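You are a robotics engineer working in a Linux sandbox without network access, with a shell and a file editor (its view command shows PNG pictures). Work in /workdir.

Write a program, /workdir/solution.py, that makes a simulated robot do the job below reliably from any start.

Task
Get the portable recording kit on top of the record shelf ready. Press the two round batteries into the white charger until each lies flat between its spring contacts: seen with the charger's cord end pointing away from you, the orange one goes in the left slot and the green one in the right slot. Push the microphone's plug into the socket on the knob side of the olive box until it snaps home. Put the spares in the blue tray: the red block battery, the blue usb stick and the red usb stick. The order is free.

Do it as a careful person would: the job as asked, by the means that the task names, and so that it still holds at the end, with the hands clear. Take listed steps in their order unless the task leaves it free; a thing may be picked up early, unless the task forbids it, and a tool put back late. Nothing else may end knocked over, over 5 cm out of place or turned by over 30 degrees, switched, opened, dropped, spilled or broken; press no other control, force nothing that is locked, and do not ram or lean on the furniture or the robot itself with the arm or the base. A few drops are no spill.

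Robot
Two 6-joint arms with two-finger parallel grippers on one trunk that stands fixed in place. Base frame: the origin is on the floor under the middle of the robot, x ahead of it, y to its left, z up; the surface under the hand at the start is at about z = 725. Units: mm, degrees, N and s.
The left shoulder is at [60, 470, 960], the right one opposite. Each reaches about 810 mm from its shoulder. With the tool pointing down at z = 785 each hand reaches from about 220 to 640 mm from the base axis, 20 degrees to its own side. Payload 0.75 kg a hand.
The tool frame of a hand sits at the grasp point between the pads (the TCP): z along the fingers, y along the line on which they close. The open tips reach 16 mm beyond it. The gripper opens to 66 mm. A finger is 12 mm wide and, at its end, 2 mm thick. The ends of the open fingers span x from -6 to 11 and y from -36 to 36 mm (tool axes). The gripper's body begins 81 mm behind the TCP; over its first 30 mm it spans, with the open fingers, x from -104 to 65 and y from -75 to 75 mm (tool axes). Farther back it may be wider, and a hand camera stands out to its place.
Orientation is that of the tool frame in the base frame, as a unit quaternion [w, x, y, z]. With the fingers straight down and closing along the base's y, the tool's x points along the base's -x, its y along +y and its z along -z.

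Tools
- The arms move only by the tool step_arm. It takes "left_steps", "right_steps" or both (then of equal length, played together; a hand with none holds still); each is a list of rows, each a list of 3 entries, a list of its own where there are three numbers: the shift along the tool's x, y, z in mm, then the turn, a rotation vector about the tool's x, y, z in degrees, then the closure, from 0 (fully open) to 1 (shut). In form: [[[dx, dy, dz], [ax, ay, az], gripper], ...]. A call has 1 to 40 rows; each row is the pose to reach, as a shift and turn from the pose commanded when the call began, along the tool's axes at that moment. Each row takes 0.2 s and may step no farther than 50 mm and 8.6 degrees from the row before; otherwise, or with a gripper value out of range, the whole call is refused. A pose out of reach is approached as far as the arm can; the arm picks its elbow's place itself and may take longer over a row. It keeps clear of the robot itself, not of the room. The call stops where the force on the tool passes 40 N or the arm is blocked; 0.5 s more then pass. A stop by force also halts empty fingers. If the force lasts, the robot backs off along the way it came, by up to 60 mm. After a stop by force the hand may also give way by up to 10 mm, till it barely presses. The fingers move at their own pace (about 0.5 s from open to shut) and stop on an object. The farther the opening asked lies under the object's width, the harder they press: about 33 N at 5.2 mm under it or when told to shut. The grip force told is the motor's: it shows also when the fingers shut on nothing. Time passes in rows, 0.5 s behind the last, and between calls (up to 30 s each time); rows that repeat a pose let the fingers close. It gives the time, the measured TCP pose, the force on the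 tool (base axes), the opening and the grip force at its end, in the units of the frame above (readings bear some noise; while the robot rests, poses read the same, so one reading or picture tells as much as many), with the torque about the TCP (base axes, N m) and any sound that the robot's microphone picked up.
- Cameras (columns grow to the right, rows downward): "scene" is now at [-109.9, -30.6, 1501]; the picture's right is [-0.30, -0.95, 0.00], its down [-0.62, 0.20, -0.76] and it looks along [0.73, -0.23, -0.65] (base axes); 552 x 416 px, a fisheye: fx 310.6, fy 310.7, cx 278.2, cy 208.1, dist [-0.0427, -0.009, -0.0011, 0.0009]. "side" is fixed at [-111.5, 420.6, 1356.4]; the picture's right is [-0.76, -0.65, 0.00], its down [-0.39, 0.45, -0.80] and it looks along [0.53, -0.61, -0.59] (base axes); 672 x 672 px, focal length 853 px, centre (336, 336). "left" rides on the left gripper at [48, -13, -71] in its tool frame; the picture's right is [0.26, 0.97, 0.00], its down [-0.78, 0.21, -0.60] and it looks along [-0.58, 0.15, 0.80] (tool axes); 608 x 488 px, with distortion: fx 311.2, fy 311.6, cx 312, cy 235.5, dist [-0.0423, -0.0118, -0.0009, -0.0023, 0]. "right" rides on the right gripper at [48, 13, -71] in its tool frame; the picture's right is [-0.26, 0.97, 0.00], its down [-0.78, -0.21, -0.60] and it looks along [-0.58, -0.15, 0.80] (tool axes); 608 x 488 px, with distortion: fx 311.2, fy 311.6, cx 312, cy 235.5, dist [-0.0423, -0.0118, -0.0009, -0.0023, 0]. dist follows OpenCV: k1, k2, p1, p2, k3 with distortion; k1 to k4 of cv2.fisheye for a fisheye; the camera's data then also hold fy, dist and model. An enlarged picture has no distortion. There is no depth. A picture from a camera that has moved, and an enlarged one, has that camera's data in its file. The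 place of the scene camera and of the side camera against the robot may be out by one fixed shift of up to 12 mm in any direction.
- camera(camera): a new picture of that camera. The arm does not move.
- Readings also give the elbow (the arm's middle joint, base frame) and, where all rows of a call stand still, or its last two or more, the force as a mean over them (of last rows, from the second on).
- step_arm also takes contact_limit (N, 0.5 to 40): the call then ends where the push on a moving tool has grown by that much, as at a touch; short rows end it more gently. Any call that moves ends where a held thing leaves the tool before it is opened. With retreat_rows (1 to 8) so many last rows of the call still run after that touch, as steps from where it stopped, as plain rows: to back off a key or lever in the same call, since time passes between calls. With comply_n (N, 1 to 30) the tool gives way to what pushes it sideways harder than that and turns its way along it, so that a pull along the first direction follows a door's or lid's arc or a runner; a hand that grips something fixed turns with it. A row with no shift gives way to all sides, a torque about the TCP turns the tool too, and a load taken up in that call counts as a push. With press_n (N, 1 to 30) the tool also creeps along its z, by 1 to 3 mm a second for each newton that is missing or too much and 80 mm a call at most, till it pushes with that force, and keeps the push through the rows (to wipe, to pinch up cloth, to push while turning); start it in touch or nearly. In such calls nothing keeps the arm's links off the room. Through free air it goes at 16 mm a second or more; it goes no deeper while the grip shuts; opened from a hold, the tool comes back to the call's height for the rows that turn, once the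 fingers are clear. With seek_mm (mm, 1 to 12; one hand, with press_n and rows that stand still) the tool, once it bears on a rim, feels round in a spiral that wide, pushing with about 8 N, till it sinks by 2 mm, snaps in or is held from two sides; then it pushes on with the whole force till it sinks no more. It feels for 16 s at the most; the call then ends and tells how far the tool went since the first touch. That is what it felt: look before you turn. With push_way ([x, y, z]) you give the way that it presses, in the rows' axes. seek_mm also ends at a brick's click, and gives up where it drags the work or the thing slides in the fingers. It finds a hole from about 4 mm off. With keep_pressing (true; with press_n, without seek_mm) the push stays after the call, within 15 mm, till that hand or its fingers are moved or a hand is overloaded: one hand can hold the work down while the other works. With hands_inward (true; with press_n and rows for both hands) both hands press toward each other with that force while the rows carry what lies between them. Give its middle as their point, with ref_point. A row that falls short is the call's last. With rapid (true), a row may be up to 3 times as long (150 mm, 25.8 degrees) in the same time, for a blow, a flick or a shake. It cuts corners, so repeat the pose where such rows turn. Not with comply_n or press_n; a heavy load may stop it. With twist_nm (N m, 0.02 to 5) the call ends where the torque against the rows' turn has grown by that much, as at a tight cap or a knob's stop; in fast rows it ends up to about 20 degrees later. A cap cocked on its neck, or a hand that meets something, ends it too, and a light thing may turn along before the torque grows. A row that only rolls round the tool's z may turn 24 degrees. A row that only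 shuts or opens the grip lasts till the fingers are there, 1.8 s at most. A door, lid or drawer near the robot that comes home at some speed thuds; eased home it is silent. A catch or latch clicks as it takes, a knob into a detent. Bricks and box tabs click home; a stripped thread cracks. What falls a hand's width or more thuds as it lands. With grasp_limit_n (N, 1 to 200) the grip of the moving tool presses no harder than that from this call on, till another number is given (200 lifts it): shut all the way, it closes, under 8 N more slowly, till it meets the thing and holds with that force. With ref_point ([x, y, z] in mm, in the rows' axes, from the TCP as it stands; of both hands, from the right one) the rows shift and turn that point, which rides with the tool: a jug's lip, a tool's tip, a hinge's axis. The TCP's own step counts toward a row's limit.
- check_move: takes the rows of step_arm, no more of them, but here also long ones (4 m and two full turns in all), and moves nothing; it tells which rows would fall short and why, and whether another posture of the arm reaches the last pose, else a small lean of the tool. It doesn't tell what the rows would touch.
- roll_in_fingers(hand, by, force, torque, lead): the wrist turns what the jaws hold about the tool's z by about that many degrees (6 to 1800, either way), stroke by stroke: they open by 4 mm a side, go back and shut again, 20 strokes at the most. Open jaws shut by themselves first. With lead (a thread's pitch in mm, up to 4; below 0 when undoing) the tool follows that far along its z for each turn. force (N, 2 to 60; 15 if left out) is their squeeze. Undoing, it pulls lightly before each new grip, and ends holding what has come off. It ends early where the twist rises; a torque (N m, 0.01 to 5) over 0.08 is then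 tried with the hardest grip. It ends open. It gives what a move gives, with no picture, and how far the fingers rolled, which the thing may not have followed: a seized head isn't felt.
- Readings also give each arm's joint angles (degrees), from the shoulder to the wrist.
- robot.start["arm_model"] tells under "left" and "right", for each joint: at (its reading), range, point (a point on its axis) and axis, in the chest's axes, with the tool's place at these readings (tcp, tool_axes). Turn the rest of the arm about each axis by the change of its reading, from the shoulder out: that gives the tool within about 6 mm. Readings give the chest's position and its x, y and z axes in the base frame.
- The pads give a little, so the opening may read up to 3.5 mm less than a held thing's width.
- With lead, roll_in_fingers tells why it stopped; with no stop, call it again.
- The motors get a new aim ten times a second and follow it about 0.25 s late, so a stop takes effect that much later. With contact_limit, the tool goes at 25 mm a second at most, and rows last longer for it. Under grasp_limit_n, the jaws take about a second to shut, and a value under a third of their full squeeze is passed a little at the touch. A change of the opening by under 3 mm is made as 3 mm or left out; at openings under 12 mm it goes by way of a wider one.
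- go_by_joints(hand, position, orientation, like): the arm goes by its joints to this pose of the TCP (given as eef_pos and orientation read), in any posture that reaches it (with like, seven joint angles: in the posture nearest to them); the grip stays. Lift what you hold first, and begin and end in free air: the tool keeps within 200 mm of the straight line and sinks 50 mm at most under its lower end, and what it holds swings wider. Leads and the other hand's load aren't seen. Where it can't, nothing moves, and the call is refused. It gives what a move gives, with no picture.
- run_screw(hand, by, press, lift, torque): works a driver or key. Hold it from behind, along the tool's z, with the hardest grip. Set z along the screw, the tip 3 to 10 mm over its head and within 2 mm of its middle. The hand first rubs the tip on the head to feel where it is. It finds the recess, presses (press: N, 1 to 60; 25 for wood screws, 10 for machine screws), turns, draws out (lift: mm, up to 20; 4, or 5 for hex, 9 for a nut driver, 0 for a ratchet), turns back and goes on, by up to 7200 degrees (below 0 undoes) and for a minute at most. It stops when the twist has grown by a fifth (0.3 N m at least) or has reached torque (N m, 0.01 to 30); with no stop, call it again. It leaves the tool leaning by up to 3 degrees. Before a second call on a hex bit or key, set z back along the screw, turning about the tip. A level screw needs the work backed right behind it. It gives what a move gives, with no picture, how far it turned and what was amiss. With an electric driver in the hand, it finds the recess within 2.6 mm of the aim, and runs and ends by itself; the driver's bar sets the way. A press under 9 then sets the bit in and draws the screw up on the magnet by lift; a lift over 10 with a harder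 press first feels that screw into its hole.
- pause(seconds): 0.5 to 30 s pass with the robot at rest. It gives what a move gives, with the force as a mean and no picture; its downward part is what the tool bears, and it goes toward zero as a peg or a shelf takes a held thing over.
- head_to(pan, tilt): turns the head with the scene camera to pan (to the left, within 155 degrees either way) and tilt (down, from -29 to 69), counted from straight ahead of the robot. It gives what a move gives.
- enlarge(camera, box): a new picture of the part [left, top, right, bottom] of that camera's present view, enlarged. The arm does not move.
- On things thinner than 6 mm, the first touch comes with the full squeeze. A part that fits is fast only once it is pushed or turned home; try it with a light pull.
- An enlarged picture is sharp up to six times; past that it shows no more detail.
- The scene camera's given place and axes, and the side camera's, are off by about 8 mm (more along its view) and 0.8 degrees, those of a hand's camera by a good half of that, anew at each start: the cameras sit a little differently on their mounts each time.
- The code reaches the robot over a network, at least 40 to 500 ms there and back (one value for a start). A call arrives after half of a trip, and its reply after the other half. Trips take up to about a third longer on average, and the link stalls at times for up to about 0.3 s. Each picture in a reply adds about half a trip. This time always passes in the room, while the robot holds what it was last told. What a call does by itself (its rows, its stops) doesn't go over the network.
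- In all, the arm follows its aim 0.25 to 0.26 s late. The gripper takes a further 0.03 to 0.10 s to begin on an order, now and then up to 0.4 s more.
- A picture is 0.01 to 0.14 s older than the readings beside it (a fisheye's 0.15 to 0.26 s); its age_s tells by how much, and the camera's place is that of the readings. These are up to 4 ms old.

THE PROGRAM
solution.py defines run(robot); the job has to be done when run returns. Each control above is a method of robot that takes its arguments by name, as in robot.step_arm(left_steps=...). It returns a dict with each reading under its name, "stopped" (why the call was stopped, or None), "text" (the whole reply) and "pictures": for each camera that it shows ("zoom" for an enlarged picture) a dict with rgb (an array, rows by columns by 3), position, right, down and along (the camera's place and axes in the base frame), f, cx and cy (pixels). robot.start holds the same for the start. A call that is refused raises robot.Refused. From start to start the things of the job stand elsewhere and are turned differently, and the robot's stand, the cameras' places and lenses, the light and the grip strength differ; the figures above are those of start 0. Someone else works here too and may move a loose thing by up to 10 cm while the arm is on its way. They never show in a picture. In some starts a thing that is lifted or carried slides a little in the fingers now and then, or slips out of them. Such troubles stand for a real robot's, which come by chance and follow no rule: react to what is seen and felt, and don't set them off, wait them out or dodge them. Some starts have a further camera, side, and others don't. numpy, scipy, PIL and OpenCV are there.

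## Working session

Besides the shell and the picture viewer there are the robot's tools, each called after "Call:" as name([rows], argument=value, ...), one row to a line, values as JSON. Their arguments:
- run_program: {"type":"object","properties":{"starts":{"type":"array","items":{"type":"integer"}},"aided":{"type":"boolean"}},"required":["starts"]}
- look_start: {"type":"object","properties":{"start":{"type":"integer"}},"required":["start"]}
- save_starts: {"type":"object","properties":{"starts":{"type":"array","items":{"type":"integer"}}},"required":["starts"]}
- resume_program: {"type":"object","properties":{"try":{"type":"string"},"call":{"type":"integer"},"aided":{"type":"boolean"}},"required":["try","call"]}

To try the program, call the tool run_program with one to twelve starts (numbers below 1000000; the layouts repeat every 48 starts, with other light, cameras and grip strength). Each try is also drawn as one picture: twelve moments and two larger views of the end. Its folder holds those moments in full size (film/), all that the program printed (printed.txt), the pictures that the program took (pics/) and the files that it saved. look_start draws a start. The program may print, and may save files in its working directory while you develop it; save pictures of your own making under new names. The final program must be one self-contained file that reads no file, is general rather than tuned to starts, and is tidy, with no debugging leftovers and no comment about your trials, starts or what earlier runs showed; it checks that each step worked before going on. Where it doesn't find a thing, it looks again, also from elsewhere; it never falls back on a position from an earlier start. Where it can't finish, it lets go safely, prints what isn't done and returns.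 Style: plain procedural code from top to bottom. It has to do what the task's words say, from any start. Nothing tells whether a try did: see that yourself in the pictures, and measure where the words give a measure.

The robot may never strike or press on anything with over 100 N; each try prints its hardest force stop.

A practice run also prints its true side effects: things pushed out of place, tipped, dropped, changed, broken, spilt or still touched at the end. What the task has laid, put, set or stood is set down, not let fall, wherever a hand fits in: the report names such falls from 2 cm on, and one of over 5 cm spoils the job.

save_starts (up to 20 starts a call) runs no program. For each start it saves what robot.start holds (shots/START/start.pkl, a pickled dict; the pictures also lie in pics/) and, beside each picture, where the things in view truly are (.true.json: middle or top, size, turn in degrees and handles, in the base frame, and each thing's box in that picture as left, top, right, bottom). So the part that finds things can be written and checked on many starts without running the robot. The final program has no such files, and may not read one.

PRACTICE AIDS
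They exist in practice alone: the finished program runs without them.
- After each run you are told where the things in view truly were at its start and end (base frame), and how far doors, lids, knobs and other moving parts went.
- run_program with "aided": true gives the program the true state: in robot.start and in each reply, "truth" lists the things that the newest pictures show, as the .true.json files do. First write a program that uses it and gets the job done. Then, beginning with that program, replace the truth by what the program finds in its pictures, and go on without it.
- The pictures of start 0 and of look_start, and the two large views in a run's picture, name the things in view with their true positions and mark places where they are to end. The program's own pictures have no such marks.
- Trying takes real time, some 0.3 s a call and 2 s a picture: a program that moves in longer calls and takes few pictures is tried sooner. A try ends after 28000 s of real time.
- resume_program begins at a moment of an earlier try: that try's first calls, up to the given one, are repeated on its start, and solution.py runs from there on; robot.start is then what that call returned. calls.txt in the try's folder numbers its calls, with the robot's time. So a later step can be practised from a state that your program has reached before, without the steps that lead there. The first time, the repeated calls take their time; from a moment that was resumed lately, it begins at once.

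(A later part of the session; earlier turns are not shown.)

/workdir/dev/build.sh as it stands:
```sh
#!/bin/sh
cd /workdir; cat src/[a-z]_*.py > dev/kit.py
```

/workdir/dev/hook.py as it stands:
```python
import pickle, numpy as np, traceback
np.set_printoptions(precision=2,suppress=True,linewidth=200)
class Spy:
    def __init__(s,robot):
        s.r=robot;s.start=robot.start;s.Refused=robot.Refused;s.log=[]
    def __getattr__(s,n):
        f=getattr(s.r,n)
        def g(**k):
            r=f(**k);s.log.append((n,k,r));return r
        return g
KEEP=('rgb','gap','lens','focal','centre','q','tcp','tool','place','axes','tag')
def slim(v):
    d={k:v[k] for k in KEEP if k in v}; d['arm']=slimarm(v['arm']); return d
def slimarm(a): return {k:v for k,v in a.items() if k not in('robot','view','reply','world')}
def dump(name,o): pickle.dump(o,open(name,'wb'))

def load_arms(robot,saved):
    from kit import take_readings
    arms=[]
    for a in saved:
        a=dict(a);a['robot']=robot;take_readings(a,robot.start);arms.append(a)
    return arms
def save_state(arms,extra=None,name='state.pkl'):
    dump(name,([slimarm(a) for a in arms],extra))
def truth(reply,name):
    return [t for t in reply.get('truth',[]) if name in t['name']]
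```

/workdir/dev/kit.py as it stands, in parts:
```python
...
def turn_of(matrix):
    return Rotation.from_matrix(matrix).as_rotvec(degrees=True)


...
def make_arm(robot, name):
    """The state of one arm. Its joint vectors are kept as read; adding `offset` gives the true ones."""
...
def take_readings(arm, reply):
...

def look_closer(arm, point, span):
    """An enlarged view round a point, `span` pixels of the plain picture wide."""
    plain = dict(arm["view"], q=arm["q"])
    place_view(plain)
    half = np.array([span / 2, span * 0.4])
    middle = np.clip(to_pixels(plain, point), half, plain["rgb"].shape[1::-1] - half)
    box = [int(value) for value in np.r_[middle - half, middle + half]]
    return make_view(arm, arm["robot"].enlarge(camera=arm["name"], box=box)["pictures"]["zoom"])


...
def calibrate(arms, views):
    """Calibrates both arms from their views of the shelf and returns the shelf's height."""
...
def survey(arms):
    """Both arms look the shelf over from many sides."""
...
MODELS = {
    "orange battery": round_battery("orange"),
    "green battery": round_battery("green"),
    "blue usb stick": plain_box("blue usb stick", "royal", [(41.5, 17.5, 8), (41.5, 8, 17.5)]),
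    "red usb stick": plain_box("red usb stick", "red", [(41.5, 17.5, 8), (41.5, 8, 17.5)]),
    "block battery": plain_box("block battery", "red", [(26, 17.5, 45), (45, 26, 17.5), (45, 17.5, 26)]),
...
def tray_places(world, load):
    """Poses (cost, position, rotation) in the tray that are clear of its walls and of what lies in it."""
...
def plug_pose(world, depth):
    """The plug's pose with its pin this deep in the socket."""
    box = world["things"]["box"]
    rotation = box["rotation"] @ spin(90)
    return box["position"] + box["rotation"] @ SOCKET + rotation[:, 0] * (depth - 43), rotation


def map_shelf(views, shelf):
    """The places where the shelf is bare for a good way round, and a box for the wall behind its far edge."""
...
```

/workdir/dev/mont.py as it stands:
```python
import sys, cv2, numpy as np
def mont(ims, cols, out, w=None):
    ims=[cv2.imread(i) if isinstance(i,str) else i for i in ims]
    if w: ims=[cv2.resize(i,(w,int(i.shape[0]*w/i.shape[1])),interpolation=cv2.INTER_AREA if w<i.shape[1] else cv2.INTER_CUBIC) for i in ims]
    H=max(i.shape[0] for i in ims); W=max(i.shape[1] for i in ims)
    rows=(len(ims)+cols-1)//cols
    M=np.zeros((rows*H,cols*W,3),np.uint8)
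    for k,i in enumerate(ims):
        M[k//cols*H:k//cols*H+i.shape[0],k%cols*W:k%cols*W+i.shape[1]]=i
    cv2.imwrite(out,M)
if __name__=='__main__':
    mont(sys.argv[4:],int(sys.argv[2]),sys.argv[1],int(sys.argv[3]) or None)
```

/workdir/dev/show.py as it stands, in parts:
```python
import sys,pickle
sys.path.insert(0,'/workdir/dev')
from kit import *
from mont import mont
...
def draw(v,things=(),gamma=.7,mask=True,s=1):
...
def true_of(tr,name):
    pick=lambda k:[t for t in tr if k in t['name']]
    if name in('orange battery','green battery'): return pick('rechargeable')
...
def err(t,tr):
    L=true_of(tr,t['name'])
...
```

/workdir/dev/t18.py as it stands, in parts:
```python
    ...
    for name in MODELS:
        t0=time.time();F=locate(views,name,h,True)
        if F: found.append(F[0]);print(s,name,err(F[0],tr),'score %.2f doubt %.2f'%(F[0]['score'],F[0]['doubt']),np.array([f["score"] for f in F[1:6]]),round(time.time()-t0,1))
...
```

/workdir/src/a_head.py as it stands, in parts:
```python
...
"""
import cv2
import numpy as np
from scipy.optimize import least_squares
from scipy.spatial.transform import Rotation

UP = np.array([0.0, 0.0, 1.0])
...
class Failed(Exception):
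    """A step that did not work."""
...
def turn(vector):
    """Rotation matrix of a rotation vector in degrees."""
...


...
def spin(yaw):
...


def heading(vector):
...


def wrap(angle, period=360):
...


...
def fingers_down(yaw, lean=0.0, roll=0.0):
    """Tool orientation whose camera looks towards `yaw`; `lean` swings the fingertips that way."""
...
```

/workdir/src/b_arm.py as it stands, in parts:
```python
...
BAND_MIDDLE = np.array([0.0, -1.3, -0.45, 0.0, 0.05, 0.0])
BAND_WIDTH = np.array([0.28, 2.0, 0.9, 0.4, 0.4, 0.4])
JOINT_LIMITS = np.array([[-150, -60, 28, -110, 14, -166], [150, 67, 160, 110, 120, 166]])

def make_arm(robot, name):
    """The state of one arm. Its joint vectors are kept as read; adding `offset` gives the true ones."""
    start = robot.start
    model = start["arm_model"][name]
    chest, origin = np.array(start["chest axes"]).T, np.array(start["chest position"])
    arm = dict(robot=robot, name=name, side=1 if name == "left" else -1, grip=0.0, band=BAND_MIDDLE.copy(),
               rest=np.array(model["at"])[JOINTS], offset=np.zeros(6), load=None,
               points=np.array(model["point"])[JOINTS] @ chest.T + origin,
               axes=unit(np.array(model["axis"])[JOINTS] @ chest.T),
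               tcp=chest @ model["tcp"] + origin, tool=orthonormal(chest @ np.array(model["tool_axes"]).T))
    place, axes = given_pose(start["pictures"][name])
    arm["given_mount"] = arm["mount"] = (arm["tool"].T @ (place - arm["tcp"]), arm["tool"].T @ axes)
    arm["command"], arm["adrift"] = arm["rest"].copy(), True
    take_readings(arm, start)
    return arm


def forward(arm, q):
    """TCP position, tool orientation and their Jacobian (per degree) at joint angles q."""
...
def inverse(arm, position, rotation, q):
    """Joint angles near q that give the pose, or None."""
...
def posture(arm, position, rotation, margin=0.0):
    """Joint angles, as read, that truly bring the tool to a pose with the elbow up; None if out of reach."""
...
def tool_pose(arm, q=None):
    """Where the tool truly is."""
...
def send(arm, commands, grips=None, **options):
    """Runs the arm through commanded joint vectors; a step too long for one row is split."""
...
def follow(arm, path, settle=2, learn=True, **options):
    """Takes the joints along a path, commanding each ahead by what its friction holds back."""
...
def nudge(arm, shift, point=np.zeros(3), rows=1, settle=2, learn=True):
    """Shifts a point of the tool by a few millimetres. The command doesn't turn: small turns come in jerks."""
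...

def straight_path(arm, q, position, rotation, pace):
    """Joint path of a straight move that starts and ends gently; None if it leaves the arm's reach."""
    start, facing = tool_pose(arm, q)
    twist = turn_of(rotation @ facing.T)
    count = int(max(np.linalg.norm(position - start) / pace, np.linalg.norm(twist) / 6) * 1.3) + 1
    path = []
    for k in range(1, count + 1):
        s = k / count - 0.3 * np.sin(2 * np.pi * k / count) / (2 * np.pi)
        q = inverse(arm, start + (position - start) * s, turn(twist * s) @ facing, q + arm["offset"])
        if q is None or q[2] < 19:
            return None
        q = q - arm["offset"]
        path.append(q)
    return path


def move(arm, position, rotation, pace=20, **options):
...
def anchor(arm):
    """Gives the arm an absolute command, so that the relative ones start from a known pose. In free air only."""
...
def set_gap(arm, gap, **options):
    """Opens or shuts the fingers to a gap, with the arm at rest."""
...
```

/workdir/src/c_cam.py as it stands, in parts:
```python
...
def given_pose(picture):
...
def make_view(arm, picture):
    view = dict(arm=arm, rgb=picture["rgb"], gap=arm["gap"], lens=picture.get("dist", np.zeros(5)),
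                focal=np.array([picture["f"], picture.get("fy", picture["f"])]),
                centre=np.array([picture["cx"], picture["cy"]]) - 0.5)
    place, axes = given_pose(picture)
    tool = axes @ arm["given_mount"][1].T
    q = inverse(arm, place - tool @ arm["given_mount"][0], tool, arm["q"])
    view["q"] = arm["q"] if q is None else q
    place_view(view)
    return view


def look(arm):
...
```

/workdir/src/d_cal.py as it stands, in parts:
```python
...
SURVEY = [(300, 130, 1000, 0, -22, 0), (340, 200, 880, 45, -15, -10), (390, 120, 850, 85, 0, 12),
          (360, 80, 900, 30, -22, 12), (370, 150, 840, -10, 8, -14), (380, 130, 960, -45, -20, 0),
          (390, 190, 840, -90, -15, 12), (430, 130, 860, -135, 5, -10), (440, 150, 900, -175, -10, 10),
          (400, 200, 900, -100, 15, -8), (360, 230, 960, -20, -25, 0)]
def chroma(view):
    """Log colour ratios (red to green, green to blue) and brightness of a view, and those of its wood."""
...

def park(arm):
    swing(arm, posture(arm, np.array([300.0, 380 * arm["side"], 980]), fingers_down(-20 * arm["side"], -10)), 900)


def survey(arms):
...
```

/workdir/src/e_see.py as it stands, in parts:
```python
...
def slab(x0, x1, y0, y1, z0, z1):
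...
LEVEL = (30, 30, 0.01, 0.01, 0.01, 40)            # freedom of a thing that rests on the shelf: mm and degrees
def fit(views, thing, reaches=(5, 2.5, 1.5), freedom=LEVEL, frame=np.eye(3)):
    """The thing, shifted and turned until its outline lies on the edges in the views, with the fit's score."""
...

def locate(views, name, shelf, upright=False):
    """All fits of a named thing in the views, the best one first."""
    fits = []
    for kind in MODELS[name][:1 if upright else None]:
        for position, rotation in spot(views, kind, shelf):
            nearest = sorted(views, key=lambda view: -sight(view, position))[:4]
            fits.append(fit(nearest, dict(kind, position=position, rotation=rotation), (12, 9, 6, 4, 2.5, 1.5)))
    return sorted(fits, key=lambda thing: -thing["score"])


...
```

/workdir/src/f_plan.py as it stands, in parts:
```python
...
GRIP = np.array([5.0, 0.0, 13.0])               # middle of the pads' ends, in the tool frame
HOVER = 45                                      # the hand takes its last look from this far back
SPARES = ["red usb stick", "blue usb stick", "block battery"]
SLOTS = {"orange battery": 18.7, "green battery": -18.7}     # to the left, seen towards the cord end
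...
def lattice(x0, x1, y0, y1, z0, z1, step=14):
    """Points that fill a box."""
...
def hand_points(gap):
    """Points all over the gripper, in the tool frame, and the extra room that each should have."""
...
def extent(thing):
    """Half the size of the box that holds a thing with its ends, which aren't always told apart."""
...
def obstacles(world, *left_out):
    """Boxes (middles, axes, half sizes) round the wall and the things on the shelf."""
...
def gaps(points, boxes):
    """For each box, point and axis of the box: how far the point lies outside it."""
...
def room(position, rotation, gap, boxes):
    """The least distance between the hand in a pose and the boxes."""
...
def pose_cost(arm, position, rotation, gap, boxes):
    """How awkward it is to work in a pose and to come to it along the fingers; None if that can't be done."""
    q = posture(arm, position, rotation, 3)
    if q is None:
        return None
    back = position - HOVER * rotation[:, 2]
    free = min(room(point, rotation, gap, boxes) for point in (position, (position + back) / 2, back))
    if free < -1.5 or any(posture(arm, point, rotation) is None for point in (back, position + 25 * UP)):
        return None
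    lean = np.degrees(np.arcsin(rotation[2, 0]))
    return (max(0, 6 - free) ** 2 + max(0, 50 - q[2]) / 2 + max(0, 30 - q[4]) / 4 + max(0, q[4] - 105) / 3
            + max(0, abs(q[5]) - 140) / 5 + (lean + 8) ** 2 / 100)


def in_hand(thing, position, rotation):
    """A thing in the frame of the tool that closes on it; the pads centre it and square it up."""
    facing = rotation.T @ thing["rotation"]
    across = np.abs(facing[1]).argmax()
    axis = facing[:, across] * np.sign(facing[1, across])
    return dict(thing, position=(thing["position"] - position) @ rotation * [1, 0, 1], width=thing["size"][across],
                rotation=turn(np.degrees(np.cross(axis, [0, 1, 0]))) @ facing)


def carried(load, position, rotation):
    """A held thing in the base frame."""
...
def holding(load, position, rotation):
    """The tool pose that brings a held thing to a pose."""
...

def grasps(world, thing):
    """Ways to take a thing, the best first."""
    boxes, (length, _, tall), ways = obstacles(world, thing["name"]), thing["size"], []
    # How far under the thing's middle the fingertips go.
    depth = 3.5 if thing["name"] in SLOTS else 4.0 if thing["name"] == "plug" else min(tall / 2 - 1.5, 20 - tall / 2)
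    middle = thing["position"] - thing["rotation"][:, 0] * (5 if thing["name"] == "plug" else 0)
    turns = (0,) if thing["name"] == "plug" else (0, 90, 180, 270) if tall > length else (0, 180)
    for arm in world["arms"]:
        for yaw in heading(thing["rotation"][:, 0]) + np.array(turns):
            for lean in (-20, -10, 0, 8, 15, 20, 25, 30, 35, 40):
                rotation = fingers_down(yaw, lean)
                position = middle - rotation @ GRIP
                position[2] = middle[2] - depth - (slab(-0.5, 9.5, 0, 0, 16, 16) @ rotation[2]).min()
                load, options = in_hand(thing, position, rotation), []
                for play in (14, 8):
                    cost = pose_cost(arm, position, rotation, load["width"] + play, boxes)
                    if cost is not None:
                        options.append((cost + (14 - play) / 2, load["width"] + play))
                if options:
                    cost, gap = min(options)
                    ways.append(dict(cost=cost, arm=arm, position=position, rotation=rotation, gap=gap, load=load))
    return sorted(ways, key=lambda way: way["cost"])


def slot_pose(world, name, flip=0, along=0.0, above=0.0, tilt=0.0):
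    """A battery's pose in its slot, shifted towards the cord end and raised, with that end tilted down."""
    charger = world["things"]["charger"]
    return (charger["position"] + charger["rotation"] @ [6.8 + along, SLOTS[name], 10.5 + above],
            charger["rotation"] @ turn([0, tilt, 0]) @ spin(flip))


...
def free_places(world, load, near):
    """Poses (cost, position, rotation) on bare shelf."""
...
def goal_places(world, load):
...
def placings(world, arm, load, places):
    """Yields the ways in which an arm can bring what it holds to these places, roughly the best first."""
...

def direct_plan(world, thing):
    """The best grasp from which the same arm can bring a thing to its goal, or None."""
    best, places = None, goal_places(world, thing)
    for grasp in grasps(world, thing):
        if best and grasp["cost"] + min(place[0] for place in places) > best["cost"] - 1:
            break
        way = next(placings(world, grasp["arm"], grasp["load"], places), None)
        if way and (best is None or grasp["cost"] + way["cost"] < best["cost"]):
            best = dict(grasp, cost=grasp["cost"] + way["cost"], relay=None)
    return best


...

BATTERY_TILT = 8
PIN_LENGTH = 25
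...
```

```bash
cd /workdir; python3 - <<'E'
s=open('/workdir/src/b_arm.py').read()
s=s.replace('[150, 67, 160, 110, 120, 166]','[150, 69, 160, 110, 120, 166]')
open('/workdir/src/b_arm.py','w').write(s)
s=open('/workdir/src/f_plan.py').read()
a=s.index('def grasps(');b=s.index('def slot_pose')
s=s[:a]+'''def grasps(world, thing, skews=(0,)):
    """Ways to take a thing, the best first. A skewed grasp reaches farther; the pads then turn the thing."""
    boxes, (length, _, tall), ways = obstacles(world, thing["name"]), thing["size"], []
    # How far under the thing's middle the fingertips go.
    depth = 3.5 if thing["name"] in SLOTS else 4.0 if thing["name"] == "plug" else min(tall / 2 - 1.5, 20 - tall / 2)
    middle = thing["position"] - thing["rotation"][:, 0] * (5 if thing["name"] == "plug" else 0)
    turns = (0,) if thing["name"] == "plug" else (0, 90, 180, 270) if tall > length else (0, 180)
    leans = (20, 25, 15) if thing["name"] == "plug" else (-20, -10, 0, 8, 15, 20, 25, 30, 35, 40)
    for arm, quarter, skew, lean in product(world["arms"], turns, skews, leans):
        rotation = fingers_down(heading(thing["rotation"][:, 0]) + quarter + skew, lean)
        position = middle - rotation @ GRIP
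        position[2] = middle[2] - depth - (slab(-0.5, 9.5, 0, 0, 16, 16) @ rotation[2]).min()
        load, options = in_hand(thing, position, rotation), []
        for play in (14, 8):
            gap = load["width"] + play + abs(skew) / 3
            cost = pose_cost(arm, position, rotation, gap, boxes)
            if cost is not None:
                options.append((cost + (14 - play) / 2 + skew ** 2 / 30, gap))
        if options:
            cost, gap = min(options)
            ways.append(dict(cost=cost, arm=arm, position=position, rotation=rotation, gap=gap, load=load))
    return sorted(ways, key=lambda way: way["cost"])


'''+s[b:]
s=s.replace('q = posture(arm, position, rotation, 3)','q = posture(arm, position, rotation, 1)')
s=s.replace('max(0, 50 - q[2]) / 2 +','max(0, 50 - q[2]) / 2 + 2 * max(0, q[1] - 64) +')
a=s.index('def direct_plan');b=s.index('BATTERY_TILT = 8')
s=s[:a]+'''def direct_plan(world, thing, ways):
    """The best of these grasps from which the same arm can bring the thing to its goal, or None."""
    best, places = None, goal_places(world, thing)
    for grasp in ways if places else []:
        if best and grasp["cost"] + min(place[0] for place in places) > best["cost"] - 1:
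            break
        way = next(placings(world, grasp["arm"], grasp["load"], places), None)
        if way and (best is None or grasp["cost"] + way["cost"] < best["cost"]):
            best = dict(grasp, cost=grasp["cost"] + way["cost"], relay=None)
    return best


def plan(world, name):
    """How to take a thing: straight to its goal, or first to a place from where that can be done better."""
    thing = world["things"][name]
    ways = grasps(world, thing)
    if not ways or ways[0]["cost"] > 30:
        ways = grasps(world, thing, (0, -10, 10, -20, 20, -30, 30))
    best = direct_plan(world, thing, ways)
    goal = world["things"]["charger" if name in SLOTS else "box" if name == "plug" else "tray"]
    places = free_places(world, thing, (thing["position"] + goal["position"]) / 2)
    for grasp in ways[:3]:
        if best and best["cost"] < grasp["cost"] + 40:
            break
        for way in islice(placings(world, grasp["arm"], grasp["load"], places), 24):
            there = dict(thing, position=way["position"], rotation=way["rotation"])
            onward = direct_plan(world, there, grasps(world, there))
            cost = grasp["cost"] + way["cost"] + onward["cost"] + 10 if onward else np.inf
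            if onward and (best is None or cost < best["cost"]):
                best = dict(grasp, cost=cost, relay=(0, way["position"], way["rotation"]))
    return best


'''+s[b:]
open('/workdir/src/f_plan.py','w').write(s)
s=open('/workdir/src/a_head.py').read()
s=s.replace('import cv2\nimport numpy as np\nfrom scipy.optimize import least_squares\n','from itertools import islice, product\n\nimport cv2\nimport numpy as np\n')
open('/workdir/src/a_head.py','w').write(s)
E
cat > src/g_act.py <<'E'
# ---------------------------------------------------------------- moving about

def at(arm, point):
    """Where a point of the tool frame is."""
    position, rotation = tool_pose(arm)
    return position + rotation @ point


def home_in(arm, point, goal, tolerance=0.8, tries=6):
    """Brings a point of the tool frame to a place, in small steps."""
    for _ in range(tries):
        miss = goal - at(arm, point)
        if np.linalg.norm(miss) < tolerance:
            break
        nudge(arm, 0.8 * miss, point)


def relax(arm):
    """Takes the push off whatever the hand touches."""
    arm["band"] = BAND_MIDDLE.copy()
    send(arm, [arm["q"] + BAND_MIDDLE] * 3)


def detour(world, arm, q, boxes):
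    """How far the hand and its load must go up, and back from the wall, to pass safely in a posture."""
    position, rotation = tool_pose(arm, q)
    points = hand_points(arm["gap"])[0]
    if arm["load"]:
        corners = lattice(-1, 1, -1, 1, -1, 1, 1.5) * extent(arm["load"])
        points = np.r_[points, corners @ arm["load"]["rotation"].T + arm["load"]["position"]]
    points = points @ rotation.T + position
    outside = gaps(points, boxes)
    tops = boxes[0][:, 2] + (np.abs(boxes[1][:, 2]) * boxes[2]).sum(1)
    ground = np.where(outside[1:, :, :2].max(2) < 20, tops[1:, None], world["shelf"]).max(0)
    return max(0, (ground + 16 - points[:, 2]).max()), max(0, 6 - outside[0, :, 0].min())


def travel(world, arm, position, rotation):
    """Goes to a pose, low over the shelf but clear of the things on it."""
    goal = posture(arm, position, rotation)
    if goal is None:
        raise Failed("a pose is out of reach")
    for other in world["arms"]:
        if other is not arm and not other["parked"] and not arm["helping"]:
            withdraw(world, other)
    if arm["adrift"]:
        anchor(arm)
    arm["parked"], start, origin = False, arm["q"], tool_pose(arm)[0]
    boxes = obstacles(world, arm["load"]["name"] if arm["load"] else None)
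    count = int(max(np.linalg.norm(position - origin) / 22, np.abs(goal - start).max() / 5)) + 3
    postures = [start + (goal - start) * s for s in gentle(count)]
    poses = [tool_pose(arm, q) for q in postures]
    needs = np.array([detour(world, arm, q, boxes) for q in postures])
    heights = np.array([pose[0][2] for pose in poses])
    # The way goes no lower than the straight line, and rises and sinks gradually.
    lifts = np.maximum(needs[:, 0], np.interp(gentle(count), [0, 1], [origin[2], position[2]]) - heights)
    slope = 8 * np.abs(np.subtract.outer(range(count + 1), range(count + 1)))
    lifts, backs = (np.maximum(need - slope, 0).max(1) for need in (lifts, needs[:, 1]))
    path = [start]
    for q, (point, facing), lift, back in zip(postures, poses, lifts, backs):
        shifted = inverse(arm, point + lift * UP - back * world["wall"][1][:, 0], facing, q + arm["offset"])
        raised = q + lift / forward(arm, q)[2][2, 1] * np.array([0, 1, 0, 0, -1, 0])
        path.append(raised if shifted is None or np.abs(shifted - q).max() > 30 else shifted - arm["offset"])
    rise, sink = (np.linspace(a, b, int(np.abs(b - a).max() / 1.5) + 2)[1:] for a, b in (path[:2], (path[-1], goal)))
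    follow(arm, list(rise) + path[2:] + list(sink))


def withdraw(world, arm):
    """Takes an empty hand up and out of the way."""
    position, rotation = tool_pose(arm)
    if position[2] < world["shelf"] + 120:
        helping, arm["helping"] = arm["helping"], True
        travel(world, arm, np.array([330.0, 330 * arm["side"], world["shelf"] + 200]), fingers_down(-20 * arm["side"]))
        arm["helping"] = helping
    park(arm)


def viewpoint(world, arm, target, height, yaw, slant):
    """A tool pose from which the camera sees a place over the fingers, or None. It looks `slant` off the vertical."""
    rotation = fingers_down(yaw, slant - 18)
    camera = target + height * (UP - np.tan(np.radians(slant)) * spin(yaw)[:, 0])
    position = camera - rotation @ arm["mount"][0]
    if posture(arm, position, rotation, 2) is None or room(position, rotation, 66, obstacles(world)) < 10:
        return None
    return position, rotation


def look_over(world, arm, target, count, height=210):
    """Up to so many views of a place, from different sides."""
    views, bearing = [], heading(target - arm["points"][1])
    for side in (0, 40, -40, 75, -75):
        poses = (viewpoint(world, arm, target, height, bearing + side, slant) for slant in (15, 25, 35, 45))
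        pose = next((pose for pose in poses if pose), None)
        if pose and len(views) < count:
            travel(world, arm, *pose)
            views.append(look(arm))
    return views


def nearest_arm(world, position):
    return min(world["arms"], key=lambda arm: np.linalg.norm(position - arm["points"][1]))


# ---------------------------------------------------------------- keeping track of things

def convincing(thing):
    return thing["score"] > (0.33 if thing["name"] in ("charger", "box", "plug", "tray") else 0.45) and thing["doubt"] < 1


def identify(world, views, name, levels=(0,)):
    """Looks for a thing in some views; notes where it is and tells whether it was found."""
    old, fits = world["things"].get(name), []
    for level in levels:
        freedom = LEVEL if len(levels) == 1 else (30, 30, 6, 1, 10, 40)
        fits += locate(views, name, world["shelf"] + level, freedom)
    others = [thing for thing in world["things"].values() if thing["name"] != name and thing["name"] in SPARES]
    fits = [thing for thing in fits if convincing(thing) and not any(
        np.linalg.norm((other["position"] - thing["position"])[:2]) < 12 and other["seed"][0] == thing["seed"][0]
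        and other["score"] > thing["score"] - 0.15 for other in others)]
    if fits:
        thing = max(fits, key=lambda thing: thing["score"])
        world["things"][name] = knobs_ahead(thing) if name == "box" else thing
    return bool(fits)


def knobs_ahead(box):
    """The box's outline is the same both ways round; its knobs face the robot."""
    return box if box["rotation"][0, 1] > 0 else dict(box, rotation=box["rotation"] @ spin(180))


def confirm(world, views, name):
    """Refines a thing's pose if the views show it near its known place, and tells whether they do."""
    old = world["things"][name]
    thing = max((fit(views, old, reaches) for reaches in ((4, 2.5, 1.5), (10, 7, 4, 2.5, 1.5))), key=lambda fit: fit["score"])
    if convincing(thing):
        world["things"][name] = thing
    return convincing(thing)


def search(world, name, arm=None):
    """Looks for a thing round its last known place, and then all over the shelf."""
    old, views = world["things"].get(name), []
    if old:
        looker = arm or nearest_arm(world, old["position"])
        if not looker["load"]:
            set_gap(looker, 66)
        views = look_over(world, looker, old["position"], 3)
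        if views and (confirm(world, views, name) or identify(world, views, name)):
            return
    if arm and arm["load"]:
        raise Failed(f"the {name} was not seen")
    for looker in world["arms"]:
        set_gap(looker, 66)
        for reach in (40, 260):
            target = np.array([world["wall"][0][0] - 300, reach * looker["side"], world["shelf"]])
            views += look_over(world, looker, target, 2, 280)
    if not (identify(world, views, name) or identify(world, views, name, (0, 10, 22, 52))):
        raise Failed(f"the {name} was not found")


def check_load(arm, views):
    """Makes sure that the hand still holds its load, and measures how it lies between the fingers."""
    load = arm["load"]
    if arm["gap"] < load["width"] - 4:
        arm["load"] = None
        raise Failed(f"the {load['name']} is not in the hand")
    position, rotation = tool_pose(arm)
    freedom = (3, 0.3, 2, 1 + load["skew"], 8, 1 + load["skew"])
    thing = fit(views, carried(load, position, rotation), (6, 4, 2.5, 1.5, 1), freedom, rotation)
    if thing["score"] > 0.3:
        arm["load"] = dict(thing, position=(thing["position"] - position) @ rotation, rotation=rotation.T @ thing["rotation"])


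# ---------------------------------------------------------------- taking and setting down

def backed_off(position, rotation):
    return position - HOVER * rotation[:, 2], rotation


def take(world, name, way):
    """Takes a thing by a planned grasp, which is planned anew if the thing turns out to lie elsewhere."""
    for _ in range(4):
        arm, before = way["arm"], world["things"][name]
        set_gap(arm, way["gap"])
        travel(world, arm, *backed_off(way["position"], way["rotation"]))
        views = [look(arm)]
        if not (confirm(world, views, name) or identify(world, views, name)):
            search(world, name)
        thing = world["things"][name]
        swivel = wrap(heading(thing["rotation"][:, 0]) - heading(before["rotation"][:, 0]))
        if np.linalg.norm(thing["position"] - before["position"]) < 6 and abs(swivel) < 8 and arm["view"] is views[0]:
            break
        way = plan(world, name)
        if way is None:
            raise Failed(f"there is no way to take the {name}")
    else:
        raise Failed(f"the {name} doesn't stay in one place")
    rotation = spin(swivel) @ way["rotation"]
    position = thing["position"] + spin(swivel) @ (way["position"] - before["position"])
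    move(arm, position + 7 * UP, rotation, pace=9)
    home_in(arm, GRIP, position + rotation @ GRIP + 4 * UP, 1.5)
    home_in(arm, GRIP, position + rotation @ GRIP, 0.9, 3)
    set_gap(arm, 0)
    load = in_hand(thing, *tool_pose(arm))
    if not -4 < arm["gap"] - load["width"] < 2.5 + load["skew"] / 2:
        raise Failed(f"the fingers closed on the {name} to {arm['gap']:.0f} mm")
    arm["load"] = load
    position, rotation = tool_pose(arm)
    move(arm, position + 22 * UP, rotation, pace=6, learn=False)
    return way


def approach(world, arm, places, target):
    """Carries the load to just before the best of its places, and looks at both the load and the target there."""
    for _ in range(4):
        way = next(placings(world, arm, arm["load"], places()), None)
        if way is None:
            raise Failed(f"the {arm['load']['name']} can't be brought to its place")
        travel(world, arm, way["pose"][0] - 25 * way["pose"][1][:, 2] + 8 * UP, way["pose"][1])
        views = [look(arm)]
        check_load(arm, views)
        if target is None:
            return way["position"], way["rotation"]
        before = world["things"][target]
        if not confirm(world, views, target):
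            search(world, target, arm)
        elif np.linalg.norm(world["things"][target]["position"] - before["position"]) < 8:
            after = world["things"][target]
            swivel = after["rotation"] @ before["rotation"].T
            return after["position"] + swivel @ (way["position"] - before["position"]), swivel @ way["rotation"]
    raise Failed(f"the {target} doesn't stay in one place")


def let_go(world, arm):
    """Opens the fingers a little and draws them off the load."""
    load = arm["load"]
    relax(arm)
    position, rotation = tool_pose(arm)
    world["things"][load["name"]], arm["load"] = carried(load, position, rotation), None
    set_gap(arm, arm["gap"] + 8)
    move(arm, *backed_off(position, rotation), pace=7, learn=False)


def set_down(world, arm, places, target=None):
    """Sets the load down on the shelf or in the tray."""
    position, rotation = approach(world, arm, places, target)
    load = arm["load"]
    move(arm, *holding(load, position + 8 * UP, rotation), pace=8)
    home_in(arm, load["position"], position + 4 * UP, 1.5, 3)
    home_in(arm, load["position"], position - 0.8 * UP, 1.2, 2)
    let_go(world, arm)
    world["things"][load["name"]].update(position=np.r_[at_rest(world, load["name"]), position[2]], rotation=rotation)
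    if not confirm(world, [look(arm)], load["name"]):
        search(world, load["name"])


def at_rest(world, name):
    return world["things"][name]["position"][:2]


def in_tray(world, name):
    thing, tray = world["things"][name], world["things"]["tray"]
    reach = np.abs(tray["rotation"].T @ thing["rotation"]) @ thing["size"] / 2
    return np.all(np.abs((thing["position"] - tray["position"]) @ tray["rotation"])[:2] + reach[:2] < [64.5, 42])


# ---------------------------------------------------------------- the batteries

def press(arm, force):
    """Bears down with the shoulder and the elbow alone, which drags less than a shifted command does."""
    jacobian = forward(arm, arm["q"] + arm["offset"])[2]
    push = -force * 1.1 * jacobian[2] / 57.3 * np.array([0, 1, 1, 0, 0, 0])
    send(arm, [arm["command"] + push * share for share in (0.3, 0.6, 1, 1, 1)])


def seat_battery(world, arm):
    """Lowers the battery into its slot, its end first against the contact at the cord end, and presses it flat."""
    name = arm["load"]["name"]
    _, rotation = approach(world, arm, lambda: goal_places(world, arm["load"]), "charger")
    load = arm["load"]
    move(arm, *holding(load, slot_pose(world, name, along=-2, above=18)[0], rotation), pace=6)
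    for along, above, tolerance, tries in ((-2, 15, 1.0, 5), (-1.5, 9, 1.0, 3), (2.5, 5.5, 1.0, 2), (2, -1, 1.5, 2)):
        home_in(arm, load["position"], slot_pose(world, name, along=along, above=above)[0], tolerance, tries)
    press(arm, 8)
    let_go(world, arm)
    check_battery(world, arm, name)


def check_battery(world, arm, name):
    """Measures, from two sides, how a battery lies on the charger."""
    views = [look(arm)]
    position = slot_pose(world, name)[0]
    views += look_over(world, arm, position, 1, 130)
    confirm(world, views, "charger")
    old = world["things"][name]
    flip = 0 if old["rotation"][:, 0] @ world["things"]["charger"]["rotation"][:, 0] > 0 else 180
    position, rotation = slot_pose(world, name, flip)
    thing = fit(views, dict(old, position=position, rotation=rotation, parts=old["parts"][:1]), (8, 5, 2.5, 1.5),
                (10, 10, 10, 0.01, 20, 20), rotation)
    if convincing(thing):
        world["things"][name] = dict(thing, parts=old["parts"])
    else:
        search(world, name)


def in_slot(world, name):
    thing = world["things"][name]
    position, rotation = slot_pose(world, name)
    off = (thing["position"] - position) @ rotation
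    return np.all(np.abs(off) < [3, 3, 2.2]) and abs(thing["rotation"][2, 0]) < 0.08


E
python3 - <<'E'
s=open('/workdir/src/b_arm.py').read()
s=s.replace('''def straight_path(''','''def gentle(count):
    """Shares of a way, from 0 to 1 in so many steps, that start and end gently."""
    shares = np.linspace(0, 1, count + 1)
    return shares - 0.3 * np.sin(2 * np.pi * shares) / (2 * np.pi)


def straight_path(''')
s=s.replace('''    for k in range(1, count + 1):
        s = k / count - 0.3 * np.sin(2 * np.pi * k / count) / (2 * np.pi)
''','''    for s in gentle(count)[1:]:
''')
s=s.replace('''    for k in range(1, count + 1):
        q = start + (goal - start) * (k / count - 0.3 * np.sin(2 * np.pi * k / count) / (2 * np.pi))
''','''    for share in gentle(count)[1:]:
        q = start + (goal - start) * share
''')
s=s.replace('offset=np.zeros(6), load=None,','offset=np.zeros(6), load=None, parked=False, helping=False,')
open('/workdir/src/b_arm.py','w').write(s)
s=open('/workdir/src/d_cal.py').read()
s=s.replace('''fingers_down(-20 * arm["side"], -10)), 900)
''','''fingers_down(-20 * arm["side"], -10)), 900)
    arm["parked"] = True
''')
s=s.replace('''        park(arm)
    return views''','''        arm["wood"] = np.median([chroma(view) and view["wood"] for view in views[-len(SURVEY):]], axis=0)
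        park(arm)
    return views''')
open('/workdir/src/d_cal.py','w').write(s)
s=open('/workdir/src/c_cam.py').read()
s=s.replace('''    place, axes = given_pose(picture)
    tool = axes @''','''    if "wood" in arm:
        view["wood"] = arm["wood"]
    place, axes = given_pose(picture)
    tool = axes @''')
open('/workdir/src/c_cam.py','w').write(s)
s=open('/workdir/src/e_see.py').read()
s=s.replace('def locate(views, name, shelf, upright=False):','def locate(views, name, shelf, freedom=LEVEL):').replace('MODELS[name][:1 if upright else None]','MODELS[name]').replace('(12, 9, 6, 4, 2.5, 1.5)))','(12, 9, 6, 4, 2.5, 1.5), freedom, rotation))').replace('fit(nearest, dict(kind, position=position, rotation=rotation), (12','fit(nearest, dict(kind, position=position, rotation=rotation),\n                            (12')
open('/workdir/src/e_see.py','w').write(s)
s=open('/workdir/src/f_plan.py').read()
s=s.replace('''    return dict(thing, position=(thing["position"] - position) @ rotation * [1, 0, 1], width=thing["size"][across],
                rotation=turn(np.degrees(np.cross(axis, [0, 1, 0]))) @ facing)''','''    swivel = np.degrees(np.cross(axis, [0, 1, 0]))
    return dict(thing, position=(thing["position"] - position) @ rotation * [1, 0, 1], rotation=turn(swivel) @ facing,
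                width=thing["size"][across], skew=np.linalg.norm(swivel))''')
open('/workdir/src/f_plan.py','w').write(s)
E
sh dev/build.sh; sed -i 's/locate(views,name,h,True)/locate(views,name,h)/' dev/t18.py; python3 dev/t21.py 5 15; grep -n "J.T\|1\.1" runs/01[0-9]_start0/solution.py runs/02*_start0/solution.py 2>/dev/null | head -5; ls runs/013_start0
```

```text
5 5s ora r c16 y-9 l8 g28  | gre r c16 y93 l8 g28  | red l c37 y-10 l40 g35  | blu l c6 y180 l8 g32  | blo l c0 y-12 l8 g32  | plug r c4 y180 l15 g26 
6 5s ora l c24 y-72 l20 g28  | gre l c17 y-68 l15 g28  | red l c17 y-0 l30 g32  | blu l c10 y-0 l8 g26  | blo l c0 y-106 l8 g40  | plug r c2 y180 l15 g26 
7 5s ora r c16 y14 l8 g28  | gre r c16 y3 l8 g28  | red l c18 y-0 l30 g32  | blu l c6 y180 l8 g32  | blo l c0 y-14 l8 g32  | plug r c3 y180 l15 g26 
8 5s ora r c16 y-78 l8 g28  | gre r c16 y92 l8 g28  | red l c37 y-10 l40 g35  | blu l c7 y-0 l15 g32  | blo l c0 y78 l8 g32  | plug r c4 y180 l15 g26 
9 5s ora r c16 y93 l8 g28  | gre r c16 y3 l8 g28  | red l c37 y-10 l40 g35  | blu l c6 y180 l8 g32  | blo l c0 y173 l8 g32  | plug r c4 y180 l15 g26 
10 5s ora r c26 y-23 l8 g28  | gre r c16 y19 l8 g28  | red l c37 y-10 l40 g35  | blu l c7 y-0 l15 g32  | blo l c0 y-93 l8 g40  | plug r c3 y180 l15 g26 
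11 4s ora r c16 y30 l8 g28  | gre r c16 y67 l8 g28  | red l c17 y-0 l30 g32  | blu l c6 y-0 l8 g32  | blo l c0 y26 l8 g32  | plug r c3 y180 l15 g26 
12 5s ora r c16 y88 l8 g28  | gre r c16 y47 l8 g28  | red l c37 y-10 l40 g35  | blu l c6 y-0 l8 g32  | blo l c3 y-31 l20 g32  | plug r c4 y180 l15 g26 
13 6s ora r c16 y70 l8 g28  | gre r c16 y84 l8 g28  | red l c19 y-0 l30 g32  | blu l c8 y180 l8 g32  | blo l c3 y-79 l8 g32  | plug r c3 y180 l15 g26 
14 5s ora r c26 y160 l8 g28  | gre r c31 y-23 l8 g28  | red l c37 y-10 l40 g35  | blu l c6 y180 l8 g32  | blo l c0 y-67 l8 g32  | plug r c3 y180 l15 g26 
runs/019_start0/solution.py:22:        tau=J.T@np.array([0,0,-1.])*57.3/1000
runs/020_start0/solution.py:22:        tau=J.T@np.array([0,0,-1.])*57.3/1000
runs/021_start0/solution.py:26:        tau=J.T@np.array([0,0,-1.])*57.3/1000
runs/021_start0/solution.py:27:        send(left,[left['command']+tau*np.array([0,1.1,1.1,0,2,0])]*3);rep('press',a=left)
runs/022_start0/solution.py:16:        tau=J.T@np.array([0,0,-1.])*57.3/1000
calls.txt
film
film.png
pics
printed.txt
s00.png
s01.png
s02.png
solution.py
```

```bash
cd /workdir; python3 - <<'E'
s=open('/workdir/src/g_act.py').read()
s=s.replace('''    push = -force * 1.1 * jacobian[2] / 57.3 * np.array([0, 1, 1, 0, 0, 0])
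''','''    torque = -force * np.degrees(jacobian[2]) / 1000
    push = torque * np.array([0, 1.1, 1.1, 0, 0, 0])          # degrees for each N m
''')
open('/workdir/src/g_act.py','w').write(s)
E
cat > src/h_plug.py <<'E'
# ---------------------------------------------------------------- the plug

NOSE = np.array([18.0, 0.0, 0.0])               # front of the plug's body, in its own frame


def back_the_box(world, arm):
    """Slides the light box back until the wall holds it, so that it can take the push of the plug."""
    tip = np.array([0.0, 0.0, 16.0])
    search(world, "box", arm)
    box = world["things"]["box"]
    world.setdefault("box's place", box["position"])
    way = box["rotation"][:, 1]
    rotation = fingers_down(heading(way), 30)
    start = box["position"] + box["rotation"] @ [5, -64, 6] - rotation @ tip
    set_gap(arm, 0)
    travel(world, arm, start - 35 * way + 15 * UP, rotation)
    move(arm, start - 10 * way, rotation, pace=8)
    home_in(arm, tip, start - 8 * way + rotation @ tip, 1.5, 3)
    to_edge = max(0, int(gaps(box["position"][None], obstacles(world))[0, 0, 0]) - 72)
    move(arm, start + to_edge * way, rotation, pace=4, learn=False)
    reached = [(tool_pose(arm)[0] - start) @ way]
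    for distance in range(to_edge + 4, to_edge + 60, 4):
        follow(arm, straight_path(arm, arm["q"], start + distance * way, rotation, 99)[-1:], learn=False)
        reached.append((tool_pose(arm)[0] - start) @ way)
        if distance - reached[-1] > 9 and reached[-1] - reached[-3:][0] < 2.5:
            break
    else:
        raise Failed("no wall was felt behind the box")
    relax(arm)
    move(arm, tool_pose(arm)[0] - 35 * way + 15 * UP, rotation, pace=8, learn=False)
    world["things"]["box"] = dict(box, position=box["position"] + reached[-1] * way)
    search(world, "box", arm)
    world["box backed"] = True


def plug_in(world, arm):
    """Pushes the held plug home, then draws the box back to its place by the plug, which also tries its hold."""
    position, rotation = plug_pose(world, -14)
    way = rotation[:, 0]
    travel(world, arm, *holding(arm["load"], position - 15 * way + 10 * UP, rotation))
    move(arm, *holding(arm["load"], position, rotation), pace=6)
    helper = next(other for other in world["arms"] if other is not arm)
    target = plug_pose(world, 0)[0] + 36 * way
    helper["helping"] = True
    set_gap(helper, 66)
    travel(world, helper, *viewpoint(world, helper, target, 170, heading(way) - 62 * helper["side"], 52))
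    views = [look(arm), look_closer(arm, target, 130), look(helper), look_closer(helper, target, 130)]
    helper["helping"] = False
    check_load(arm, views[:1])
    load = arm["load"]
    nose = load["position"] + load["rotation"] @ NOSE
    move(arm, *holding(load, plug_pose(world, -8)[0], rotation), pace=4)
    for depth in (-6, 0, 6, 12, 17, 21):
        home_in(arm, nose, plug_pose(world, depth)[0] + rotation @ NOSE, 0.9, 4)
    origin, frame, _ = forward(arm, arm["command"])
    for step in range(2, 44, 2):
        reply = send(arm, [inverse(arm, origin + step * way, frame, arm["command"])] * 2)
        if reply.get("heard") or reply["stopped"]:
            break
    relax(arm)
    if "snap" not in str(reply.get("heard")):
        raise Failed("the plug didn't snap home")
    position, rotation = tool_pose(arm)
    back = (world["things"]["box"]["position"] - world["box's place"]) @ way
    move(arm, position - (back + 4) * way, rotation, pace=4, learn=False)
    world["things"]["box"]["position"] = world["things"]["box"]["position"] + (tool_pose(arm)[0] - position) * [1, 1, 0]
    let_go(world, arm)
    world["plugged"] = True


E
cat > src/i_run.py <<'E'
# ---------------------------------------------------------------- the job

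def get_bearings(robot):
    """Calibrates the arms and finds the things."""
    arms = [make_arm(robot, name) for name in ("left", "right")]
    views = survey(arms)
    world = dict(arms=arms, things={}, shelf=calibrate(arms, views))
    for view in views:
        view["wood"] = view["arm"]["wood"]
    world["bare"], world["wall"] = map_shelf(views, world["shelf"])
    for name in [name for name in MODELS if not identify(world, views, name)]:
        search(world, name)
    return world


def left_to_do(world):
    names = [name for name in SLOTS if not in_slot(world, name)]
    names += [name for name in SPARES if not in_tray(world, name)]
    return names + ["plug"] * (not world.get("plugged"))


def next_move(world, names):
    """The first of these things that can be taken well, else the least awkward one; the plug waits for the others."""
    options = []
    for rank, name in enumerate(names):
        way = plan(world, name) if name != "plug" or not options else None
        if way:
            options.append((way["cost"] + 6 * rank - 15 * (name == SPARES[0]), rank, name, way))
            if options[-1][0] < 24:
                break
    if not options:
        raise Failed("there is no way to take: " + ", ".join(names))
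    return min(options)[2:]


def bring(world, name, way):
    """Takes one thing and brings it to its goal, or to a place from where that can be done."""
    if name == "plug" and not world.get("box backed"):
        back_the_box(world, way["arm"])
        return
    way = take(world, name, way)
    arm = way["arm"]
    if way["relay"]:
        set_down(world, arm, lambda: [way["relay"]])
    elif name == "plug":
        plug_in(world, arm)
    elif name in SLOTS:
        seat_battery(world, arm)
    else:
        set_down(world, arm, lambda: tray_places(world, arm["load"]), "tray")


def work(world):
    for _ in range(20):
        names = left_to_do(world)
        if not names:
            break
        bring(world, *next_move(world, names))
    for arm in world["arms"]:
        withdraw(world, arm)


def run(robot):
    work(get_bearings(robot))
E
sh dev/build.sh
cat > dev/main.py <<'E'
import sys,time,traceback,os
sys.path.insert(0,'/workdir/dev')
import kit
from show import *
from hook import Spy,slim,slimarm,dump
S=dict(n=0,views=[],base=0,tr=[],pic=0)
class Rob(Spy):
    def __getattr__(s,n):
        f=getattr(s.r,n)
        def g(**k):
            r=f(**k);S['n']+=1;S['t']=r.get('t')
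            if r.get('truth'): S['tr']=r['truth']
            if r.get('stopped') or r.get('heard'): print('   #',S['n'],n,r.get('stopped'),r.get('heard'))
            return r
        return g
def wrap_fn(name,after=None,before=None):
    f=getattr(kit,name)
    def g(*a,**k):
        if before: before(*a,**k)
        r=f(*a,**k)
        if after: after(r,*a,**k)
        return r
    setattr(kit,name,g)
def e(t):
    try: return err(t,S['tr'])
    except Exception: return None
def show(views,things,tag):
    for v in views[:3]:
        im=draw(v,things);cv2.putText(im,'%d %s'%(S['n'],tag),(8,24),0,.8,(0,255,255),2);cv2.imwrite('v%03d.jpg'%S['pic'],im);S['pic']+=1
def on_view(v,*a):
    d=slim(v);d['wood']=v.get('wood');d['n']=S['n'];d['truth']=S['tr'];d['load']=v['arm']['load'];S['views'].append(d)
wrap_fn('look',on_view);wrap_fn('look_closer',on_view)
def on_confirm(r,w,views,name,*a,**k):
    t=w['things'].get(name)
    print('  ',S['n'],'see',name,r,'%.2f %.2f'%(t.get('score',0),t.get('doubt',0)) if t else '',t['position'] if t else '',e(t) if t else '')
    if len(views)<22: show(views,[t] if t else [],name+' '+str(r))
wrap_fn('confirm',on_confirm);wrap_fn('identify',on_confirm)
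def pre_load(arm,views): S['old']=arm['load']
def on_load(r,arm,views):
    l=arm['load'];t=carried(l,*tool_pose(arm))
    print('  ',S['n'],'load %.2f'%l['score'],l['position'],'moved',l['position']-S['old']['position'],turn_of(l['rotation']@S['old']['rotation'].T),'err',e(t),'gap',arm['gap']);show(views,[t],'load')
wrap_fn('check_load',on_load,pre_load)
def on_batt(r,w,arm,name):
    t=w['things'][name];p,R=slot_pose(w,name);print('  ',S['n'],'slot %.2f'%t['score'],(t['position']-p)@R,round(t['rotation'][2,0],3),kit.in_slot(w,name),[(a['centre'],a['tilt']) for a in true_of(S['tr'],name)]);show([arm['view']],[t],'slot')
wrap_fn('check_battery',on_batt)
def describe(p):
    R=p['rotation'];return '%s c%.0f y%.0f l%.0f g%.0f %s'%(p['arm']['name'][0],p['cost'],heading(np.cross(R[:,1],UP)),-np.degrees(np.arcsin(R[2,0])),p['gap'],'' if p['relay'] is None else 'RELAY '+str(p['relay'][1][:2].round()))
def snap(w):
    d=dict(w);d['arms']=[slimarm(a) for a in w['arms']];dump('snap%d.pkl'%S['n'],d)
def pre_bring(w,name,way): print(S['n'],'t',S.get('t'),'BRING',name,describe(way))
wrap_fn('bring',None,pre_bring)
wrap_fn('next_move',None,lambda w,n:snap(w))
for f in('plug_in','seat_battery'): wrap_fn(f,None,lambda w,arm,f=f:(snap(w),print('  ',S['n'],f)))
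def load_world(robot,path):
    w=pickle.load(open(path,'rb'));S['n']=int(path.split('snap')[-1][:-4])
    for a in w['arms']: a['robot']=robot;take_readings(a,robot.start)
    for t in list(w['things'].values())+[a['load'] for a in w['arms'] if a['load']]:
        m=[k for k in MODELS[t['name']] if np.allclose(k['size'],t['size'])];t['parts']=m[0]['parts'];t['seed']=m[0]['seed']
    return w
def guarded(f,robot):
    t0=time.time()
    try: f(Rob(robot))
    except Exception: print(traceback.format_exc()[-900:])
    finally:
        dump('views.pkl',S['views']);print('calls',S['n'],'real',round(time.time()-t0))
E
cat > solution.py <<'E'
import sys
sys.path.insert(0,'/workdir/dev')
from main import *
def run(robot):
    guarded(kit.run,robot)
E
sed -i 's/^from kit import \*$/from kit import *\nfrom scipy.optimize import least_squares/' dev/show.py; python3 -c "import solution"
```

```text
(no output)
```

Call:
run_program(starts=[0], aided=true)

```text
start 0: the program ran to its end; ended at 99 s after 49 calls; force stops 0; side effects: none; picture: runs/027_start0/film.png
truly, at the start (base frame, mm): rechargeable battery middle [361.0, -87.0, 732.0], turned 101.0 degrees; first charger slot top [449.0, -57.0, 743.0], turned 90.0 degrees; rechargeable battery middle [301.0, -62.0, 732.0], turned 154.0 degrees; second charger slot top [411.0, -57.0, 743.0], turned 90.0 degrees; usb stick middle [351.0, 140.0, 729.0], turned 90.0 degrees; blue battery tray middle [451.0, 119.0, 732.0], turned -109.0 degrees; usb stick middle [571.0, 70.0, 729.0], turned 90.0 degrees; block battery middle [293.0, 178.0, 749.0], turned -24.0 degrees; microphone plug middle [358.0, -200.0, 731.0], turned 90.0 degrees; interface input socket middle [457.0, -164.0, 748.0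], turned -90.0 degrees; battery charger middle [430.0, -50.0, 739.0], turned 180.0 degrees; interface gain knob middle [449.0, -200.0, 748.0], turned to 135.0 degrees (shut 0.0, open 270.0); interface volume knob middle [449.0, -280.0, 753.0], turned to 135.0 degrees (shut 0.0, open 270.0); olive audio interface middle [520.0, -230.0, 751.0], turned -90.0 degrees; microphone cord middle [419.0, -322.0, 742.0]; charger mains cord middle [542.0, -115.0, 729.0]
truly, at the end (base frame, mm): rechargeable battery middle [361.0, -87.0, 732.0], turned 101.0 degrees; first charger slot top [449.0, -57.0, 743.0], turned 90.0 degrees; rechargeable battery middle [301.0, -62.0, 732.0], turned 154.0 degrees; second charger slot top [411.0, -57.0, 743.0], turned 90.0 degrees; usb stick middle [351.0, 140.0, 729.0], turned 90.0 degrees; blue battery tray middle [451.0, 119.0, 732.0], turned -109.0 degrees; usb stick middle [571.0, 70.0, 729.0], turned 90.0 degrees; block battery middle [293.0, 178.0, 749.0], turned -24.0 degrees; microphone plug middle [358.0, -200.0, 731.0], turned 90.0 degrees; interface input socket middle [457.0, -164.0, 748.0], turned -90.0 degrees; microphone cord middle [419.0, -322.0, 742.0]; headphones middle [450.0, 410.0, 762.0], turned 90.0 degrees; interface volume knob middle [449.0, -280.0, 753.0], turned to 135.0 degrees (shut 0.0, open 270.0); interface gain knob middle [449.0, -200.0, 748.0], turned to 135.0 degrees (shut 0.0, open 270.0); microphone middle [521.0, -465.0, 744.0], turned 87.0 degrees; olive audio interface middle [520.0, -230.0, 751.0], turned -90.0 degrees
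truly, parts that move: interface gain knob turns from 0 (shut) to 270 (open) degrees: 135 at the start, 135 to 135 on the way, 135 at the end; interface volume knob turns from 0 (shut) to 270 (open) degrees: 135 at the start, 135 to 135 on the way, 135 at the end
calibration: 57 pairs of views agree within 0.31 mm
calibration: 186 pairs of views agree within 0.29 mm
calibration: 183 pairs of views agree within 0.28 mm
Traceback (most recent call last):
  File "/workdir/dev/main.py", line 62, in guarded
    try: f(Rob(robot))
         ~^^^^^^^^^^^^
  File "/workdir/dev/kit.py", line 1468, in run
    work(get_bearings(robot))
         ~~~~~~~~~~~~^^^^^^^
  File "/workdir/dev/kit.py", line 1414, in get_bearings
    world["bare"], world["wall"] = map_shelf(views, world["shelf"])
                                   ~~~~~~~~~^^^^^^^^^^^^^^^^^^^^^^^
  File "/workdir/dev/kit.py", line 1013, in map_shelf
    outline = max(cv2.findContours(wood, cv2.RETR_EXTERNAL, cv2.CHAIN_APPROX_NONE)[0], key=cv2.contourArea)
ValueError: max() iterable argument is empty

calls 49 real 167
```

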